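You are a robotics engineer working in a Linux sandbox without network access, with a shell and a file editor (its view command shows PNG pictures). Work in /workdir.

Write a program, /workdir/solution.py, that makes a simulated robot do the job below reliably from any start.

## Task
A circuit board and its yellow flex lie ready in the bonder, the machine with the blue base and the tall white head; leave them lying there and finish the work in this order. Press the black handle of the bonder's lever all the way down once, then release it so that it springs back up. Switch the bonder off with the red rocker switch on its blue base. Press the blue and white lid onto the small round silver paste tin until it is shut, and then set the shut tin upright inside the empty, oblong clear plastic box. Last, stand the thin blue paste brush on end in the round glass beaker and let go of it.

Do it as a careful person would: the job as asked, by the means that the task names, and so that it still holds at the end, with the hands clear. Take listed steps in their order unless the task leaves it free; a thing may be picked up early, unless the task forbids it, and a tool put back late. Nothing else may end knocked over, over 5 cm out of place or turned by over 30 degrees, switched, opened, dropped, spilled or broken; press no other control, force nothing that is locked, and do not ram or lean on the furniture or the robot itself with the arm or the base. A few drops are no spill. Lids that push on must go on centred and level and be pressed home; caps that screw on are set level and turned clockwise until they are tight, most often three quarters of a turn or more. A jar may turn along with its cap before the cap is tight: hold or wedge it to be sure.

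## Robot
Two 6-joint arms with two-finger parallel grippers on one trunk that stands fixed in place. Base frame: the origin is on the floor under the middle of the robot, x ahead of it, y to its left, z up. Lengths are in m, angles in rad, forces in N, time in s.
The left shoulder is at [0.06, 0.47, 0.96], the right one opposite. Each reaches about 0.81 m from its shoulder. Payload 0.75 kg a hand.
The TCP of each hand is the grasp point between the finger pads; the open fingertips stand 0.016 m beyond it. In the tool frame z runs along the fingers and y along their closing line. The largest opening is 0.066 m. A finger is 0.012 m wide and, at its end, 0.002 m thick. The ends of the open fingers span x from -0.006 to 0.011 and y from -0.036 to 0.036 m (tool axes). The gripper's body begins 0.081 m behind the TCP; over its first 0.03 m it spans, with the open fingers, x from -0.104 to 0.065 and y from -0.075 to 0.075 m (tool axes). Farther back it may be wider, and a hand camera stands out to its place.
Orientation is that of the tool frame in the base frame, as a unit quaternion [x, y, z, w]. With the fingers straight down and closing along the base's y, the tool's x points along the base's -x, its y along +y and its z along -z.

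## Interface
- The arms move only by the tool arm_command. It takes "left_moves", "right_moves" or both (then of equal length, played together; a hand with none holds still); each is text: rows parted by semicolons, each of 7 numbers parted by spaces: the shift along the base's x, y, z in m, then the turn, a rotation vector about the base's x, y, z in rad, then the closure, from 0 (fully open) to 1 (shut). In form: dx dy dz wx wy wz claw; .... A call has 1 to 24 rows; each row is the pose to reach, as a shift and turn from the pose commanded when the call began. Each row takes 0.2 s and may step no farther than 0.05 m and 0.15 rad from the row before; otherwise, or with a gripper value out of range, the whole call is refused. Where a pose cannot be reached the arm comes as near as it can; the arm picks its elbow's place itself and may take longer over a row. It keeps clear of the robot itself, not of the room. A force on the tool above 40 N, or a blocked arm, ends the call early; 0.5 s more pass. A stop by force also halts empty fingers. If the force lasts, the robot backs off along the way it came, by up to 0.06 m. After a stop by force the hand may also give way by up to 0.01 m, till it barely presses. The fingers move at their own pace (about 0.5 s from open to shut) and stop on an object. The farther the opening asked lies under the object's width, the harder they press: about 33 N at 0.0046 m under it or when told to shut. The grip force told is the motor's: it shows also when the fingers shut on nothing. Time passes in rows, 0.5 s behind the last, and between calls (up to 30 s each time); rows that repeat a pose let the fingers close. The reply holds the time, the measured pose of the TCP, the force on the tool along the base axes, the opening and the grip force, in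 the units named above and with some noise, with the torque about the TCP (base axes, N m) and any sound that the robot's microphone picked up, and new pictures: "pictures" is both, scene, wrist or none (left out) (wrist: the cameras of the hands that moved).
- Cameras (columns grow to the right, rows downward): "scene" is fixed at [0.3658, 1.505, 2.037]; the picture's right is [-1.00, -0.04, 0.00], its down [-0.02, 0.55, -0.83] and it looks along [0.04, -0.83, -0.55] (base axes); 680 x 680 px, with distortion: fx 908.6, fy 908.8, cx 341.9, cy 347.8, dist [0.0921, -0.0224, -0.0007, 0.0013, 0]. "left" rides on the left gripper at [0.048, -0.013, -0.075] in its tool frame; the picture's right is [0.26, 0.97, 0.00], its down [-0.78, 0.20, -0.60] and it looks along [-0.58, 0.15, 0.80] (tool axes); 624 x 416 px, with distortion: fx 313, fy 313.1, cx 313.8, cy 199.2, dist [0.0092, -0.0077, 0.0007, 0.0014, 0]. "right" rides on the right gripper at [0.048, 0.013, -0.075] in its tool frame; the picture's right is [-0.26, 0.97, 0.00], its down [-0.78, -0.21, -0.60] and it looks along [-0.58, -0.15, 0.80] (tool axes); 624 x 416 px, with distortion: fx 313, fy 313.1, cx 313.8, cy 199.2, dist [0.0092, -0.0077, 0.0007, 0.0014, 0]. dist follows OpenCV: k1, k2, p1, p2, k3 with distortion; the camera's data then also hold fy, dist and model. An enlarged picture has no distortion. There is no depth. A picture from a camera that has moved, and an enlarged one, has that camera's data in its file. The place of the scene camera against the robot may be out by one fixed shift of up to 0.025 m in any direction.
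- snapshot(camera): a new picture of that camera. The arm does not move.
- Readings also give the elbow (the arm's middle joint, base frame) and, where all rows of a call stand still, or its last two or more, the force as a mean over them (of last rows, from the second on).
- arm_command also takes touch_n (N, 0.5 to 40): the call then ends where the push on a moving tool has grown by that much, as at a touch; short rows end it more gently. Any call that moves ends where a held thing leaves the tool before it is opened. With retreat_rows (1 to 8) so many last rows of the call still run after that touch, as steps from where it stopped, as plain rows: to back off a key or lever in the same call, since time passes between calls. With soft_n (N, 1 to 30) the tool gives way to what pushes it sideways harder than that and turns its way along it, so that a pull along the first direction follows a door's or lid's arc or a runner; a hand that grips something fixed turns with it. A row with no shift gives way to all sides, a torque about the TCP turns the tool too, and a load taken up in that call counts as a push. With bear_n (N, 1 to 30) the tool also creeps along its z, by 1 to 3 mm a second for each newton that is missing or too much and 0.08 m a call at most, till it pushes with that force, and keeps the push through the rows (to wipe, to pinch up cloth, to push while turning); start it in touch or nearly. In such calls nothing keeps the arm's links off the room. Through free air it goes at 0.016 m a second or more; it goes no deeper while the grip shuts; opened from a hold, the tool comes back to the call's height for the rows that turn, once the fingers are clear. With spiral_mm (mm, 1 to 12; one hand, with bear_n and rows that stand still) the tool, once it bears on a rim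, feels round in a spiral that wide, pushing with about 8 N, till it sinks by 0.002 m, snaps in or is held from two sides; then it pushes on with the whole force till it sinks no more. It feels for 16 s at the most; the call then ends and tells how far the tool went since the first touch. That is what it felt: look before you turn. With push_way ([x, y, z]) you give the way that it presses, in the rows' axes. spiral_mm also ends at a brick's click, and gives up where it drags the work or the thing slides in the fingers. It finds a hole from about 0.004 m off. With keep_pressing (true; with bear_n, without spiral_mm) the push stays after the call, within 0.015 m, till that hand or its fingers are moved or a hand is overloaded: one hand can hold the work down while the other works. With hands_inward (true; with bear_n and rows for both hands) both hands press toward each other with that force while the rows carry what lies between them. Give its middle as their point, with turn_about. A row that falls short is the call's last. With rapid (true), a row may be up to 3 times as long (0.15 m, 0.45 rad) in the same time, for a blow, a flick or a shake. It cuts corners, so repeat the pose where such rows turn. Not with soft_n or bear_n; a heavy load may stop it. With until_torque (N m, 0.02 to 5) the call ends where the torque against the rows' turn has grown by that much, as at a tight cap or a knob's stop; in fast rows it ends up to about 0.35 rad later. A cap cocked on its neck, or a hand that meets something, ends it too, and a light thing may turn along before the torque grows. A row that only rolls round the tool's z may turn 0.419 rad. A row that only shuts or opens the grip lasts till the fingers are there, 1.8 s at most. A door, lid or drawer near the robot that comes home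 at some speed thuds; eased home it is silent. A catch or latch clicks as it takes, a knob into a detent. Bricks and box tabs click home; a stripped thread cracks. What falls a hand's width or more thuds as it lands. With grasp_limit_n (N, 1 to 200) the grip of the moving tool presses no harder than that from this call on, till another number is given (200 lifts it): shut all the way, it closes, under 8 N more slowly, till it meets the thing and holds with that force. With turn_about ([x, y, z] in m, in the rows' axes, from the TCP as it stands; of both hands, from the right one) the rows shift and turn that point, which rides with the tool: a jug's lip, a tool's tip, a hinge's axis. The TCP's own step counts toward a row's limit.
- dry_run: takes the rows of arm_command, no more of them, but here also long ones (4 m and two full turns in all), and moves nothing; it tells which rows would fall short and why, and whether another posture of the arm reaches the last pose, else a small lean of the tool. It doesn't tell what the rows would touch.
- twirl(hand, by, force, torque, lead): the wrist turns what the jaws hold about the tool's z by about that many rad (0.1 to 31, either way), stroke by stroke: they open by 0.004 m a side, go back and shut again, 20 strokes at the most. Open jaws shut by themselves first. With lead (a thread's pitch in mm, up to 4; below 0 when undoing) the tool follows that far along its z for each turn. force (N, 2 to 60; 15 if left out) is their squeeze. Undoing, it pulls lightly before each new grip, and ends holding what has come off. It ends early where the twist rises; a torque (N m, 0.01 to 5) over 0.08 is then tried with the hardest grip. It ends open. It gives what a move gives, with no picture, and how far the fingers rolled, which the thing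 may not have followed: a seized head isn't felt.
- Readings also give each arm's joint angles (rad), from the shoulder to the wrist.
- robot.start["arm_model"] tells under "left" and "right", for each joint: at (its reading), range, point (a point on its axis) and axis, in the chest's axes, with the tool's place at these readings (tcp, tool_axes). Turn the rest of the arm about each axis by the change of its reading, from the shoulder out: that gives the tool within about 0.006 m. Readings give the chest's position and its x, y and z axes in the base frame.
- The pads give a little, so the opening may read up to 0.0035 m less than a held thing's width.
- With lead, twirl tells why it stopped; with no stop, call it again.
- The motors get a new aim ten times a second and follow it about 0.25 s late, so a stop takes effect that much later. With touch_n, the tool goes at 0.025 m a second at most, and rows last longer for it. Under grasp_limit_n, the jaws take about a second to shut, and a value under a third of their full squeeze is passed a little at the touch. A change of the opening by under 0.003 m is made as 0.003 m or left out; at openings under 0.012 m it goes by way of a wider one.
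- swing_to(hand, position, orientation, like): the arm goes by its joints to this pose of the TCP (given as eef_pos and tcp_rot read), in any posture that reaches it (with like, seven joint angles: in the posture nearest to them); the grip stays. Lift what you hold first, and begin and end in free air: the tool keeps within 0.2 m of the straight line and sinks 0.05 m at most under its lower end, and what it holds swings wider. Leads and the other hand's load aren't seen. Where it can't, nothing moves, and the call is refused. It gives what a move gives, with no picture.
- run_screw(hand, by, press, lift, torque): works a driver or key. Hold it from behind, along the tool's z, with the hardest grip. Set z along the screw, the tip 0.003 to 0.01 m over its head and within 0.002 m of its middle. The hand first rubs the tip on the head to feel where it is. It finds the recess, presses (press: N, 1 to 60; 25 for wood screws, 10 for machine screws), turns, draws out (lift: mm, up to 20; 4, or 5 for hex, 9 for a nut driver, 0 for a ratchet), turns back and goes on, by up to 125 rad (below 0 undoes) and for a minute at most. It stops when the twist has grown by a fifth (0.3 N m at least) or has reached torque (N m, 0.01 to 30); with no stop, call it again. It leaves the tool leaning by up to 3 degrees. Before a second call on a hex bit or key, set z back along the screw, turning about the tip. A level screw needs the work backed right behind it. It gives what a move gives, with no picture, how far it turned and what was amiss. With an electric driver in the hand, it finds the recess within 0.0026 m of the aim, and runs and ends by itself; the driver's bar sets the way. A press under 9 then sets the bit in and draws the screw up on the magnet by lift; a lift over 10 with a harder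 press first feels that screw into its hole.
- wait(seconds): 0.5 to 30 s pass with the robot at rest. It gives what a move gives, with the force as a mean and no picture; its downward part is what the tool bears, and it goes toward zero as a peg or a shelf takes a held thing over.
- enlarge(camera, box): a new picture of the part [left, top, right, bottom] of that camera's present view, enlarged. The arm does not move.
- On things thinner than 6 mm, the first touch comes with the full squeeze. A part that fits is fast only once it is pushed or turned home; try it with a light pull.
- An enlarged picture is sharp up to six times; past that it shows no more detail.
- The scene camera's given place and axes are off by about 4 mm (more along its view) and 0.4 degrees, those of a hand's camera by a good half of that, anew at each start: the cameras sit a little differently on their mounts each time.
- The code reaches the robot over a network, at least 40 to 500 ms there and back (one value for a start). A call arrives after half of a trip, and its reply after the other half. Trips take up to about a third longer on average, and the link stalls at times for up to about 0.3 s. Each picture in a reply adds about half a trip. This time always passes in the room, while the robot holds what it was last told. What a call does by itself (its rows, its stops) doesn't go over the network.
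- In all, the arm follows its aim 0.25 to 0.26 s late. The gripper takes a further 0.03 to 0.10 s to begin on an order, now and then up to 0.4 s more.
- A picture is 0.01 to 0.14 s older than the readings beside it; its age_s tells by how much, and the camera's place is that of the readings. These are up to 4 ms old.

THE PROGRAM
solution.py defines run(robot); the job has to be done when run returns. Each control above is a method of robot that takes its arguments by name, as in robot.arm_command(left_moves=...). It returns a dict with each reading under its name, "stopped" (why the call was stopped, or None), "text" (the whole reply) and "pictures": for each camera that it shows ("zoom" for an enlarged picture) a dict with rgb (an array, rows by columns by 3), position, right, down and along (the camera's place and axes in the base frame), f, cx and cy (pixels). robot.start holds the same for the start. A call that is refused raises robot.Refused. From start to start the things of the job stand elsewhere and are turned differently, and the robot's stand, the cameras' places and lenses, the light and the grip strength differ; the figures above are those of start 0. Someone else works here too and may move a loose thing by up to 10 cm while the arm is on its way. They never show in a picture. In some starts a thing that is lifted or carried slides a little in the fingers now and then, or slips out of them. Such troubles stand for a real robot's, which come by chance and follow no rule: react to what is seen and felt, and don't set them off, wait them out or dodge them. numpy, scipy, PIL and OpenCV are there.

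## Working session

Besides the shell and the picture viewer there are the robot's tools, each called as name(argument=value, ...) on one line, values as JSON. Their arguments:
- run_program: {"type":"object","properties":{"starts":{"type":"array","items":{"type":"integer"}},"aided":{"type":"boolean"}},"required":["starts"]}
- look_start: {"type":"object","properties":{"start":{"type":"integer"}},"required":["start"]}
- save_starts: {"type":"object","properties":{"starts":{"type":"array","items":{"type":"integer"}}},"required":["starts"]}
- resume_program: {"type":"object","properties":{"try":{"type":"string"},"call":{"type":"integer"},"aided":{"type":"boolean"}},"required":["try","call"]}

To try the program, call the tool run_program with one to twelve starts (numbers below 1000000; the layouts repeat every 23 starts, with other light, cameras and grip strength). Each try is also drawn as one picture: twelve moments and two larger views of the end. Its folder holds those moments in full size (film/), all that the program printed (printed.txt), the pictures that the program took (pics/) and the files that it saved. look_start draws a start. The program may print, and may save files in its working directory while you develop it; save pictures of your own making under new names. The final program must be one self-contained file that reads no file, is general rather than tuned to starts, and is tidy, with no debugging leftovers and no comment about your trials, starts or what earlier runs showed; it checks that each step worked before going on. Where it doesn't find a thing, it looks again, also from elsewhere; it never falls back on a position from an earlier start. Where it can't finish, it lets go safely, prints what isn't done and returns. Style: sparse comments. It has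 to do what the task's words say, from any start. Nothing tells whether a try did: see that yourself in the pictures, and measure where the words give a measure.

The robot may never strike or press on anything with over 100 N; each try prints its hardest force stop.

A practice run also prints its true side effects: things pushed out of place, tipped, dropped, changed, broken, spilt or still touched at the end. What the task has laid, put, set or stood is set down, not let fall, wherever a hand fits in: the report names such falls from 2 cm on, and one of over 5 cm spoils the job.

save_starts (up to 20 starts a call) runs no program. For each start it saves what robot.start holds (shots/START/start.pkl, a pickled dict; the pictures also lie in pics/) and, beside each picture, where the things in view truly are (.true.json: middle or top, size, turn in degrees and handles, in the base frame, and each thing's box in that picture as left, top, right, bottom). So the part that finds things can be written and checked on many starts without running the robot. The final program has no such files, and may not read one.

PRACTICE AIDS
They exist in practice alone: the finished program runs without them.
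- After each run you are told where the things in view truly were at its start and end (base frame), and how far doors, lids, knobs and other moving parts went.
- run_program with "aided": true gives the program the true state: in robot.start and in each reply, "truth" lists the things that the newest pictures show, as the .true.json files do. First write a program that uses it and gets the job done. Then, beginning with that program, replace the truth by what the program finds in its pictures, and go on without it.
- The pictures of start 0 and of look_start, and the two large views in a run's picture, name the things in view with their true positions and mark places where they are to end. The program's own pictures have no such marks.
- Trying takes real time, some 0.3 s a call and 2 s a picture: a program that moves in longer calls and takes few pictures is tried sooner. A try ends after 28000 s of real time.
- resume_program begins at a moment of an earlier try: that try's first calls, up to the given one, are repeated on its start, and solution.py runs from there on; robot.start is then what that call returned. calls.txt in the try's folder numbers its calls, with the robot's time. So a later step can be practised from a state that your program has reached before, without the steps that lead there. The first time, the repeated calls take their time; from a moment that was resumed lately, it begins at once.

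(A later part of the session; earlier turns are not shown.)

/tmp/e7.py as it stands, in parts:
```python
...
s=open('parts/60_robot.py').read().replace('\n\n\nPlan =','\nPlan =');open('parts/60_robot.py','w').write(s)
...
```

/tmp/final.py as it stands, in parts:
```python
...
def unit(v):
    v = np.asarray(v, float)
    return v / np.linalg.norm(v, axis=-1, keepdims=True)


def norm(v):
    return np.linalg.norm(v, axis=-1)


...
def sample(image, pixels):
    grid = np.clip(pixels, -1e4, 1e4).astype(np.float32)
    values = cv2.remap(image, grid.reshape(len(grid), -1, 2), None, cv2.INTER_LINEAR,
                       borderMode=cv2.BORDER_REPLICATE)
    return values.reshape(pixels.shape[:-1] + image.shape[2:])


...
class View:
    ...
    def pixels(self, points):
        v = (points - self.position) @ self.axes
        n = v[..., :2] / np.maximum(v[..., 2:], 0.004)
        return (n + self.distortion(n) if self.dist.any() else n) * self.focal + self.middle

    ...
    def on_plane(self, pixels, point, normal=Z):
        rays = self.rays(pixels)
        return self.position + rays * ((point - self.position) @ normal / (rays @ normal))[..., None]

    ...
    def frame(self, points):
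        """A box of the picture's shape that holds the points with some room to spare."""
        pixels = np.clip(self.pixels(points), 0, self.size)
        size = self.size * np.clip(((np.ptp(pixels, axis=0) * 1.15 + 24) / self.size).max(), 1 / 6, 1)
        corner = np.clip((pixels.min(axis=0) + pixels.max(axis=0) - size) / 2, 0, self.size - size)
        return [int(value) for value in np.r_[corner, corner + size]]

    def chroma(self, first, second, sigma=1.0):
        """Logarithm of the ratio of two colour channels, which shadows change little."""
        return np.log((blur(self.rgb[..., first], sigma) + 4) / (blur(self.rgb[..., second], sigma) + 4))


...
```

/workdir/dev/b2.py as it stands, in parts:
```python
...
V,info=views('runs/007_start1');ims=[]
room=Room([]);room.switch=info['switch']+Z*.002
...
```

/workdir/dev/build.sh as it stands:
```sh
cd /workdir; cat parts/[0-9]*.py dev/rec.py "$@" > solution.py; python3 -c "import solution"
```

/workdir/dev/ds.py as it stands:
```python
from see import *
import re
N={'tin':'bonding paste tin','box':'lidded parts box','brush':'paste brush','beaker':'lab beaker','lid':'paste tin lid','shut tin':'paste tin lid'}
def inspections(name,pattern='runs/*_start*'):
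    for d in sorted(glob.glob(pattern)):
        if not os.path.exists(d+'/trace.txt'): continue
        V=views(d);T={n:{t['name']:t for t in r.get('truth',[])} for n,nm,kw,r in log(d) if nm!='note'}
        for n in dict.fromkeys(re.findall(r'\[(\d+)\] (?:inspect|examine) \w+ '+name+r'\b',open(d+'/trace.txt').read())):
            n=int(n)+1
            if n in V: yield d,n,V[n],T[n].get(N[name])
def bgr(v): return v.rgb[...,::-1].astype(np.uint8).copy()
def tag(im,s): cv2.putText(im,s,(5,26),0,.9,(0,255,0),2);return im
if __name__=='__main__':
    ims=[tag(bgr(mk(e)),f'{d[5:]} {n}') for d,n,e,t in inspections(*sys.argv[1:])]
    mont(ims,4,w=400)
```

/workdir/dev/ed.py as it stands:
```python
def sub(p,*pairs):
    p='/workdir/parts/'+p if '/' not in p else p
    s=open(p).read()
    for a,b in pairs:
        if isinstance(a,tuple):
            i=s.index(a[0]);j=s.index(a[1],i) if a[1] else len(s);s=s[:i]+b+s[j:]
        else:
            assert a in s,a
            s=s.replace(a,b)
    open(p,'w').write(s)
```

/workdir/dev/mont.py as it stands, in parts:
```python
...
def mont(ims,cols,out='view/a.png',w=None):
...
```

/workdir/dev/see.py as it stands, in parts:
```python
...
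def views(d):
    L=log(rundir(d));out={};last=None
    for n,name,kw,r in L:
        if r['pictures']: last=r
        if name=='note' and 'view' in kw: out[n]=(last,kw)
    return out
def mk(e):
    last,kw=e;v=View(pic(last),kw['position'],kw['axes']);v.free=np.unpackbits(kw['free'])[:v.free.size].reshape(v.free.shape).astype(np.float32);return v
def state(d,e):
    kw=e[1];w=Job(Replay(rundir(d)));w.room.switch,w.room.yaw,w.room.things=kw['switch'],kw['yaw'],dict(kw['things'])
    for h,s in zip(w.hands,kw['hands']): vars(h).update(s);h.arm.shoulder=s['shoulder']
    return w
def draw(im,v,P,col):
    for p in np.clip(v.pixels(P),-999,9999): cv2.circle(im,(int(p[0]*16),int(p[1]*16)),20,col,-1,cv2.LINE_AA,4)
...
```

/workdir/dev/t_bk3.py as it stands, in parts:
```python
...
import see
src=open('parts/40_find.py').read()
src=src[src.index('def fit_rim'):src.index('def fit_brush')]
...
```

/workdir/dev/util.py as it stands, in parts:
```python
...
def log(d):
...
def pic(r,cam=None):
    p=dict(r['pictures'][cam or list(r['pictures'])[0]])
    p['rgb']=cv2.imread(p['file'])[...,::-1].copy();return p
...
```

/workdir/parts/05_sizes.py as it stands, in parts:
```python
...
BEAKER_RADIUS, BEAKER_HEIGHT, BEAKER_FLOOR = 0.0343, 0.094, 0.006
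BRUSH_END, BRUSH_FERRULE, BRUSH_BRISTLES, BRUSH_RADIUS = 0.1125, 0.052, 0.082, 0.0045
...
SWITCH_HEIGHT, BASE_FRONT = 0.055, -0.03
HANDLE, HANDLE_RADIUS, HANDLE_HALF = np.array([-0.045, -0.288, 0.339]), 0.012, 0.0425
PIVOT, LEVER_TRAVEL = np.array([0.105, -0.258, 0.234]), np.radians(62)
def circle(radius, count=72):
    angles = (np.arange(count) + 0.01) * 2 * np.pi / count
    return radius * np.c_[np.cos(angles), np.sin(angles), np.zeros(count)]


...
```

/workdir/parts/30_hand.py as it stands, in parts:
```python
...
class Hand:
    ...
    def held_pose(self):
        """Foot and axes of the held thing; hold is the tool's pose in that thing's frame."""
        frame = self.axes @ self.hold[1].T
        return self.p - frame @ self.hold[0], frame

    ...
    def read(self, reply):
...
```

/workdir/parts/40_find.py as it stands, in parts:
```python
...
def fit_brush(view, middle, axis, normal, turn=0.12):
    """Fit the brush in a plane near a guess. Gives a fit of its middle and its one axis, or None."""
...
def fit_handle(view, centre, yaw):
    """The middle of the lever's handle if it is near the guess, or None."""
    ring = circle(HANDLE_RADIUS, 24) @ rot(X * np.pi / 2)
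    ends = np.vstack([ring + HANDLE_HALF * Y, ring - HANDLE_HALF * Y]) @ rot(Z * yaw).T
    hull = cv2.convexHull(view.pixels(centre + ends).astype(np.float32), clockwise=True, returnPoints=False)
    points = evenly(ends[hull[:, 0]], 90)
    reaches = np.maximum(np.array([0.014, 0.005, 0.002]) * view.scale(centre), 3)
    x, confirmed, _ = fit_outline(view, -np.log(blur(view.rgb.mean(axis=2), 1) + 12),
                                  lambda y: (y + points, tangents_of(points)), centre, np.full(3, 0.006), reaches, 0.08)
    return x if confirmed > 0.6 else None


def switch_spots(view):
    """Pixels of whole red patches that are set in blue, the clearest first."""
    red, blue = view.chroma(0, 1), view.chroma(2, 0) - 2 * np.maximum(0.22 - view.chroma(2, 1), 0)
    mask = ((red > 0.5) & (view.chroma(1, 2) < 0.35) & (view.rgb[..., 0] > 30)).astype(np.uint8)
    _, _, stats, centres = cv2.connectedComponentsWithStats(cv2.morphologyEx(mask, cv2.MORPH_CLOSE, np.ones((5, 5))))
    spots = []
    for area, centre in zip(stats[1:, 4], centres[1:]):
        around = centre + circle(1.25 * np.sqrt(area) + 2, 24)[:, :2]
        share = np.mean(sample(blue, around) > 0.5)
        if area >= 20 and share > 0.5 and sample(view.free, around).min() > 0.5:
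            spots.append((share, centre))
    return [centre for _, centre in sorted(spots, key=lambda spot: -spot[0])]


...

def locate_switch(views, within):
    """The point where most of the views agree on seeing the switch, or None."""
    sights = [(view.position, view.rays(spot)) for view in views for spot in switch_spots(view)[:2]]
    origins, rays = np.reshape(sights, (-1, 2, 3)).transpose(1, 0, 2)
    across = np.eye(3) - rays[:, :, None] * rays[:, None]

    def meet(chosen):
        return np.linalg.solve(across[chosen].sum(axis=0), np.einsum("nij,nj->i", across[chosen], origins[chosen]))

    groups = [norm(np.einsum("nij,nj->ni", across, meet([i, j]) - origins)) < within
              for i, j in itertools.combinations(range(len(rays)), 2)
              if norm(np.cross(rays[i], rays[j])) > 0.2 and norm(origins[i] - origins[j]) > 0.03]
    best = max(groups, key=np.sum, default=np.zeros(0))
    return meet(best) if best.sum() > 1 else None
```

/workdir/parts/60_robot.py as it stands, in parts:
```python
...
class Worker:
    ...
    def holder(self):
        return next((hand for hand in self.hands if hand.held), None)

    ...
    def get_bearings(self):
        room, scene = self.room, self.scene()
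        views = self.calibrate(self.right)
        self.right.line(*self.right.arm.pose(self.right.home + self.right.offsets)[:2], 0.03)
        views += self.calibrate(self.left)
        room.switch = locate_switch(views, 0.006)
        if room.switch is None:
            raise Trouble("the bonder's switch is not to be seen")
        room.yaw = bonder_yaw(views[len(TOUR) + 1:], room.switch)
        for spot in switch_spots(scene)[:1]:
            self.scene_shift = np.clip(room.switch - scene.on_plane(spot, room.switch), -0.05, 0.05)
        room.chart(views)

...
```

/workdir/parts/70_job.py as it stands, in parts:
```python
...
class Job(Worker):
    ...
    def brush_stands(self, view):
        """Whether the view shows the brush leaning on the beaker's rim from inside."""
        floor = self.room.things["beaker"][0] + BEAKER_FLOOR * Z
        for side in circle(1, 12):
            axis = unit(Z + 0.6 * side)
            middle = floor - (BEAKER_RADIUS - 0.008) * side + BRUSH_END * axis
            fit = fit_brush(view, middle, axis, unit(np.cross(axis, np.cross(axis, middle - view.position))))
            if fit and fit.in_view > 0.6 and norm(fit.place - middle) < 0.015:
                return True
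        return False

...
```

```bash
cd /workdir && export PYTHONPATH=$PYTHONPATH:dev; python3 - <<'E'
from ed import sub
sub('05_sizes.py',("0.012, 0.0425","0.0117, 0.044"))
sub('40_find.py',("return x if confirmed > 0.6 else None","return x if confirmed > 0.55 else None"))
E
cat > dev/t_stands.py <<'E'
from ds import *
ims=[];rows=[]
for d in [x for pat in ('016','019','026','027','029') for x in sorted(glob.glob(f'runs/{pat}_start*'))]:
    t=open(d+'/trace.txt').read();V=views(d)
    for m,found in re.findall(r'\[(\d+)\] examine \w+ beaker 0.500\n\s*-> \(\[([^\]]*)\]',t):
        n=int(m)+2
        if n not in V: continue
        w=state(d,V[n])
        if w.holder: frame=w.holder.held_pose[1];continue
        view=mk(V[n]);foot=w.room.things['beaker'][0];rim=foot+BEAKER_HEIGHT*Z;b=np.array([float(x) for x in found.split()])/1000
        view.position += rim - view.on_plane(view.pixels(b + BEAKER_HEIGHT * Z), rim, frame[:, 1])
        ok=w.brush_stands(view);floor=foot+BEAKER_FLOOR*Z;out=[];im=bgr(view)
        for side in circle(1,12):
            axis = unit(Z + 0.6 * side)
            middle = floor - (BEAKER_RADIUS - 0.008) * side + BRUSH_END * axis
            fit = fit_brush(view, middle, axis, unit(np.cross(axis, np.cross(axis, middle - view.position))))
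            if fit: out.append('%.2f/%d'%(fit.in_view,norm(fit.place-middle)*1000));draw(im,view,fit.place+np.outer([-BRUSH_END,0,BRUSH_END],fit.axes),(0,0,255))
        print(d[5:],n,ok,*out)
        if not ok: ims.append(tag(im,f'{d[14:]} {n}'))
if ims: mont(ims,3,w=530)
E
python3 dev/t_stands.py
```

```text
016_start230 198 True 0.50/20 0.77/1 1.00/3 1.00/18
016_start231 254 True 0.50/3 1.00/14 1.00/1
016_start232 216 True 0.50/5 1.00/10 1.00/8 0.68/19
016_start233 306 True 0.50/9 1.00/4 0.77/16
016_start235 178 True 0.50/5 0.50/2 1.00/8
016_start242 185 True 0.50/6 0.50/6 1.00/4
016_start243 171 True 0.50/8 0.95/2 1.00/10 0.50/8
016_start244 168 True 0.50/7 0.50/2 0.86/4 1.00/0
016_start245 181 True 0.50/5 0.50/10 1.00/5
016_start251 186 True 0.50/3 0.59/1 1.00/6
016_start252 182 True 0.50/6 1.00/2 0.50/5
019_start236 171 True 0.50/6 1.00/4 0.50/2
019_start237 207 True 0.50/9 0.95/2 1.00/8 0.50/9
019_start238 201 True 0.50/7 0.86/6 0.95/20 0.50/9
019_start239 239 True 0.50/7 1.00/2 1.00/6 0.50/7
019_start240 185 True 1.00/8 1.00/8 1.00/32 0.50/6
019_start241 190 True 0.77/5 0.59/3 0.86/6 1.00/12
019_start246 174 True 0.50/3 0.50/2 1.00/3
019_start247 176 True 0.50/3 0.77/4 1.00/16
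019_start248 186 True 0.50/6 0.50/4 1.00/4
019_start249 172 True 0.50/7 0.86/4 1.00/10 0.50/6
019_start250 208 True 0.86/18 0.50/2 1.00/2
019_start257 215 True 0.50/3 0.50/2 1.00/8
026_start300 223 True 0.50/4 0.50/2 1.00/2
026_start301 203 True 0.50/5 0.50/4 1.00/4 0.59/15
026_start302 176 True 0.50/3 0.50/6 0.68/10
026_start302 180 True 0.50/3 0.50/4 0.95/10
026_start303 212 True 0.50/4 0.50/2 1.00/2
026_start304 201 True 0.50/3 0.86/4 1.00/8 0.50/13
026_start305 165 True 1.00/3 1.00/10 0.50/3
026_start306 219 True 0.50/5 0.50/6 1.00/4 0.50/12
026_start307 178 True 0.50/4 0.50/4 1.00/10
026_start308 225 True 0.50/6 1.00/16 0.86/4 0.50/7
026_start309 172 True 0.95/8 1.00/3 1.00/28 0.50/6
026_start310 198 True 0.50/6 0.50/4 0.68/10 1.00/11
026_start311 175 True 0.50/6 0.50/4 1.00/4 0.50/16
027_start312 167 True 0.50/7 0.68/2 1.00/8 0.50/8
027_start313 169 True 0.50/2 0.95/4 1.00/0
027_start314 180 True 0.50/4 0.68/3 1.00/10
027_start315 176 True 0.50/4 0.50/4 1.00/4
027_start316 254 True 0.50/4 0.50/6 1.00/10
027_start317 167 True 0.90/17 1.00/8 1.00/6 0.50/13
027_start318 191 True 0.50/6 0.50/6 1.00/4 0.50/7
027_start319 176 True 0.50/12 1.00/4 1.00/8 0.50/6
027_start320 194 True 0.50/8 0.68/0 1.00/6 0.59/13
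027_start322 180 True 0.50/22 0.77/2 1.00/2 1.00/18
027_start323 210 True 0.50/4 0.50/2 1.00/1 0.50/14
029_start316 174 True 0.50/3 0.50/8 1.00/11 0.50/14
029_start318 184 True 0.50/6 0.50/6 0.68/3 0.50/10
029_start321 179 True 0.50/5 0.50/9 1.00/2 0.50/4
029_start324 204 True 0.50/5 0.50/6 1.00/2 0.50/7
029_start325 248 True 0.50/4 1.00/6 1.00/8 0.50/26
029_start326 172 True 0.50/4 0.50/1 1.00/6
029_start327 170 True 0.89/18 0.98/7 1.00/10
029_start328 167 True 1.00/3 1.00/6 0.50/3
029_start330 199 True 0.50/6 0.50/2 1.00/6
029_start331 177 True 0.50/8 1.00/2 0.95/4 0.50/7
029_start332 177 True 1.00/8 1.00/5 1.00/28 0.50/7
```

```bash
cd /workdir && export OMP_NUM_THREADS=1 PYTHONPATH=$PYTHONPATH:dev; python3 - <<'E'
from ed import sub
sub('70_job.py',("for side in circle(1, 12):","for side in circle(1, 24):"))
E
cat > dev/t_gain3.py <<'E'
from see import *
class Tinted(Replay):
    def __init__(s,d,g): s.g=np.float32(g);super().__init__(d)
    def full(s,r):
        r=super().full(r)
        for p in r['pictures'].values(): p['rgb']=np.clip(p['rgb']*s.g,0,255).astype(np.uint8)
        return r
for d in sorted(glob.glob('runs/029_start*'))[int(sys.argv[1])::2]:
    ref=None
    for g in (1,0.6,1.25,(1.12,1,.88),(.88,1,1.12)):
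        w=Job(Tinted(d,g))
        try: w.get_bearings()
        except BaseException as e: print(d,g,repr(e),flush=True);continue
        r=w.room;ref=ref or r
        print(d[5:],g,((r.switch-ref.switch)*1000).round(),round(np.degrees(r.yaw),1),{k:(int(norm(r.things[k][0]-ref.things[k][0])*1000) if k in ref.things else 'new') if k in r.things else None for k in r.loose},flush=True)
E
time (python3 dev/t_gain3.py 0 > /tmp/a0 2>&1 & python3 dev/t_gain3.py 1 > /tmp/a1 2>&1; wait); cat /tmp/a0 /tmp/a1
```

```text
Still running in the background as job /tmp/bash_jobs.1000/4555921a4b34 (pid 8930).
```

```bash
cat /tmp/a0 /tmp/a1 | sed "s/029_start//; s/'//g"
```

```text
316 1 [0. 0. 0.] 0.8 {lid: 0, tin: 0, box: 0, brush: 0, beaker: 0}
316 0.6 [ 0. -1.  1.] 0.8 {lid: 0, tin: 1, box: 0, brush: 1, beaker: 0}
316 1.25 [ 1.  2. -3.] 0.5 {lid: 7, tin: 3, box: 1, brush: 3, beaker: 2}
316 (1.12, 1, 0.88) [ 0. -0.  0.] 1.2 {lid: 3, tin: 0, box: 0, brush: 1, beaker: 0}
316 (0.88, 1, 1.12) [ 1.  1. -2.] 0.5 {lid: 1, tin: 1, box: 0, brush: 1, beaker: 0}
321 1 [0. 0. 0.] 1.8 {lid: 0, tin: 0, box: 0, brush: None, beaker: 0}
321 0.6 [-0. -1. -0.] 2.0 {lid: 4, tin: 1, box: 1, brush: None, beaker: 2}
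321 1.25 [-0. -1. -0.] 1.8 {lid: 7, tin: 0, box: 0, brush: None, beaker: 4}
321 (1.12, 1, 0.88) [-1. -2. -1.] 1.5 {lid: 1, tin: 2, box: 1, brush: None, beaker: 1}
321 (0.88, 1, 1.12) [ 0. -1. -0.] 2.0 {lid: 0, tin: 0, box: 0, brush: None, beaker: 0}
325 1 [0. 0. 0.] -1.0 {lid: 0, tin: 0, box: 0, brush: None, beaker: 0}
325 0.6 [ 0. -1.  1.] -1.2 {lid: 0, tin: 0, box: 0, brush: None, beaker: 0}
325 1.25 [-0.  1. -1.] -1.0 {lid: 15, tin: 0, box: 0, brush: None, beaker: 3}
325 (1.12, 1, 0.88) [0. 0. 0.] -0.8 {lid: None, tin: 0, box: 0, brush: None, beaker: 0}
325 (0.88, 1, 1.12) [ 1.  0. -0.] -1.0 {lid: 0, tin: 0, box: 0, brush: None, beaker: 0}
327 1 [0. 0. 0.] 0.0 {lid: 0, tin: 0, box: 0, brush: 0, beaker: 0}
327 0.6 [-1. -1.  1.] -0.2 {lid: 1, tin: 0, box: 0, brush: 2, beaker: 1}
327 1.25 [-1. -0. -0.] -0.2 {lid: 6, tin: 0, box: 0, brush: 0, beaker: 1}
runs/327 (1.12, 1, 0.88) Trouble("the bonders switch is not to be seen")
327 (0.88, 1, 1.12) [-0. -0.  0.] 0.0 {lid: 0, tin: 0, box: 0, brush: 1, beaker: 0}
329 1 [0. 0. 0.] 0.0 {lid: 0, tin: 0, box: 0, brush: None, beaker: 0}
329 0.6 [ 1. -2. -0.] -0.2 {lid: 1, tin: 1, box: 0, brush: None, beaker: 1}
329 1.25 [-1. -1. -1.] 0.0 {lid: 7, tin: 3, box: 1, brush: None, beaker: 1}
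329 (1.12, 1, 0.88) [-1.  0. -1.] 0.2 {lid: 3, tin: 2, box: 0, brush: None, beaker: 0}
329 (0.88, 1, 1.12) [ 0. -1. -1.] 0.0 {lid: 0, tin: 1, box: 1, brush: new, beaker: 0}
331 1 [0. 0. 0.] -1.0 {lid: 0, tin: 0, box: 0, brush: 0, beaker: 0}
331 0.6 [-0. -0.  2.] -0.8 {lid: 4, tin: 1, box: 0, brush: None, beaker: 3}
331 1.25 [ 1. -0. -1.] -1.0 {lid: None, tin: 0, box: 0, brush: None, beaker: 3}
331 (1.12, 1, 0.88) [-0.  1. -1.] -0.8 {lid: 3, tin: 1, box: 0, brush: None, beaker: 1}
331 (0.88, 1, 1.12) [-0.  1. -1.] -1.0 {lid: 1, tin: 1, box: 0, brush: None, beaker: 1}
318 1 [0. 0. 0.] 0.2 {lid: 0, tin: 0, box: 0, brush: 0, beaker: 0}
318 0.6 [0. 1. 0.] 0.2 {lid: 1, tin: 0, box: 0, brush: 1, beaker: 1}
318 1.25 [0. 1. 0.] 0.5 {lid: 8, tin: 1, box: 0, brush: 0, beaker: 1}
318 (1.12, 1, 0.88) [0. 0. 0.] 1.0 {lid: 3, tin: 0, box: 0, brush: 0, beaker: 1}
318 (0.88, 1, 1.12) [1. 0. 0.] 0.2 {lid: 1, tin: 1, box: 0, brush: 1, beaker: 1}
324 1 [0. 0. 0.] 1.0 {lid: 0, tin: 0, box: 0, brush: 0, beaker: 0}
324 0.6 [ 0. -1.  1.] 1.0 {lid: 1, tin: 1, box: 0, brush: 1, beaker: 1}
324 1.25 [-0. -0. -0.] 1.0 {lid: None, tin: 4, box: 0, brush: 1, beaker: 2}
324 (1.12, 1, 0.88) [ 0.  0. -1.] 1.5 {lid: 4, tin: 2, box: 0, brush: 2, beaker: 1}
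324 (0.88, 1, 1.12) [ 1. -1.  0.] 1.0 {lid: 2, tin: 1, box: 0, brush: 2, beaker: 1}
326 1 [0. 0. 0.] 0.2 {lid: 0, tin: 0, box: 0, brush: 0, beaker: 0}
326 0.6 [ 0. -1.  1.] 0.2 {lid: 2, tin: 0, box: 0, brush: 5, beaker: 1}
326 1.25 [ 0. -1. -1.] 0.0 {lid: 4, tin: 1, box: 1, brush: 1, beaker: 0}
326 (1.12, 1, 0.88) [-0. -1. -0.] 0.5 {lid: 2, tin: 1, box: 1, brush: 1, beaker: 0}
326 (0.88, 1, 1.12) [-1. -0. -0.] 0.2 {lid: 2, tin: 0, box: 0, brush: 2, beaker: 0}
328 1 [0. 0. 0.] 0.8 {lid: 0, tin: 0, box: 0, brush: 0, beaker: 0}
328 0.6 [-1. -1.  0.] 0.8 {lid: 0, tin: 1, box: 1, brush: 0, beaker: 0}
328 1.25 [-1.  0. -2.] 0.8 {lid: 3, tin: 2, box: 1, brush: 2, beaker: 0}
328 (1.12, 1, 0.88) [-1. -2. -0.] 0.8 {lid: 1, tin: 2, box: 1, brush: 1, beaker: 0}
328 (0.88, 1, 1.12) [-1.  0. -1.] 0.8 {lid: 1, tin: 1, box: 0, brush: 3, beaker: 0}
330 1 [0. 0. 0.] -1.2 {lid: 0, tin: 0, box: 0, brush: 0, beaker: 0}
330 0.6 [-0. -1.  1.] -1.2 {lid: 2, tin: 0, box: 0, brush: 2, beaker: 1}
330 1.25 [-0.  0. -0.] -1.2 {lid: None, tin: 0, box: 0, brush: 0, beaker: 0}
330 (1.12, 1, 0.88) [ 0. -1.  1.] -0.8 {lid: 1, tin: 0, box: 0, brush: 1, beaker: 0}
330 (0.88, 1, 1.12) [0. 1. 1.] -1.2 {lid: 2, tin: 1, box: 0, brush: 1, beaker: 1}
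332 1 [0. 0. 0.] -1.2 {lid: 0, tin: 0, box: 0, brush: None, beaker: None}
332 0.6 [1. 0. 1.] -1.0 {lid: 1, tin: 1, box: 1, brush: None, beaker: None}
332 1.25 [-1.  0. -1.] -1.0 {lid: 3, tin: 0, box: 1, brush: None, beaker: None}
332 (1.12, 1, 0.88) [-1.  0. -1.] -0.8 {lid: 2, tin: 1, box: 1, brush: None, beaker: None}
332 (0.88, 1, 1.12) [-0.  0. -1.] -1.2 {lid: 2, tin: 1, box: 1, brush: None, beaker: None}
```

```bash
cd /workdir && export OMP_NUM_THREADS=1 PYTHONPATH=$PYTHONPATH:dev; cat > dev/t_cast.py <<'E'
from see import *
rows=[];ims=[]
for d in [x for pat in ('014','015','016','019','026','027','029') for x in sorted(glob.glob(f'runs/{pat}_start*'))]:
    V=views(d);e=V[min(V)];w=state(d,e);L=[r for n,nm,kw,r in log(d) if nm in('snapshot','start') and n<min(V) and 'left' in r['pictures']]
    vals=[];count=0
    for r in L:
        w.left.read(r) if 'left_eef_pos' in r else None
        v=w.left.view(pic(r,'left'),w.left.angles);px=v.pixels(w.room.switch)
        s=[c for c in switch_spots(v)[:2] if norm(c-px)<12]
        if s:
            count+=1;ring=v.pixels(w.room.switch+circle(0.022,24))
            vals.append([np.median(sample(v.chroma(2,0),ring)),np.median(sample(v.chroma(2,1),ring)),np.median(sample(v.chroma(0,1),v.pixels(w.room.switch+circle(0.004,24)))),np.median(sample(v.chroma(1,2),v.pixels(w.room.switch+circle(0.004,24))))])
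    rows.append((d[5:],count,*np.round(np.median(vals,axis=0),2)) if vals else (d[5:],0,0,0,0,0))
rows.sort(key=lambda r:r[2]-2*max(.22-r[3],0))
for r in rows[:8]+rows[-3:]: print(*r)
print(np.percentile(np.array([r[1:] for r in rows]),[0,5,50,95,100],axis=0))
E
python3 dev/t_cast.py
```

```text
016_start233 1 0.58 0.29 1.33 0.08
026_start306 1 0.62 0.3 1.23 0.05
016_start245 1 0.63 0.28 1.11 0.06
026_start308 1 0.63 0.31 1.31 0.05
016_start231 1 0.64 0.34 1.13 -0.02
019_start241 1 0.66 0.32 1.1 0.01
019_start238 1 0.67 0.3 1.16 0.04
027_start313 1 0.67 0.33 1.04 0.01
029_start316 1 0.84 0.4 1.02 -0.04
019_start249 2 0.85 0.41 0.44 -0.21
014_start16 1 0.86 0.43 1.19 -0.07
[[ 1.    0.58  0.28  0.44 -0.23]
 [ 1.    0.64  0.31  0.65 -0.12]
 [ 1.    0.75  0.37  1.14 -0.03]
 [ 2.    0.83  0.41  1.27  0.04]
 [ 2.    0.86  0.43  1.33  0.08]]
```

```bash
cd /workdir && export OMP_NUM_THREADS=1 PYTHONPATH=$PYTHONPATH:dev; python3 - <<'E'
from ed import sub
sub('40_find.py',
("def switch_spots(view):","def switch_spots(view, least_blue=0.5):"),
("share = np.mean(sample(blue, around) > 0.5)","share = np.mean(sample(blue, around) > least_blue)"),
("def locate_switch(views, within):","def locate_switch(views, least_blue):"),
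("for spot in switch_spots(view)[:2]]","for spot in switch_spots(view, least_blue)[:2]]"),
("meet([i, j]) - origins)) < within","meet([i, j]) - origins)) < 0.006"))
sub('60_robot.py',
("""        room.switch = locate_switch(views, 0.006)
        if room.switch is None:
""","""        for least_blue in (0.5, 0.35, 0.2):
            room.switch = locate_switch(views, least_blue)
            if room.switch is not None:
                break
        else:
"""))
E
cat > /tmp/t.py <<'E'
exec(open('dev/t_gain3.py').read().split('for d in')[0])
for d,g in (('runs/029_start327',(1.12,1,.88)),('runs/016_start233',(1.08,1,.92)))[int(sys.argv[1])::2]:
    w=Job(Tinted(d,g));w.get_bearings();print(d,w.room.switch*1000,np.degrees(w.room.yaw),list(w.room.things))
E
(python3 /tmp/t.py 0 & python3 /tmp/t.py 1; wait); sh dev/build.sh dev/trace.py
```

```text
runs/016_start233 [525.69 489.24 903.09] -1.25 ['lid', 'tin', 'box', 'beaker']
runs/029_start327 [575.2  438.17 905.07] 0.25 ['lid', 'tin', 'box', 'brush', 'beaker']
```

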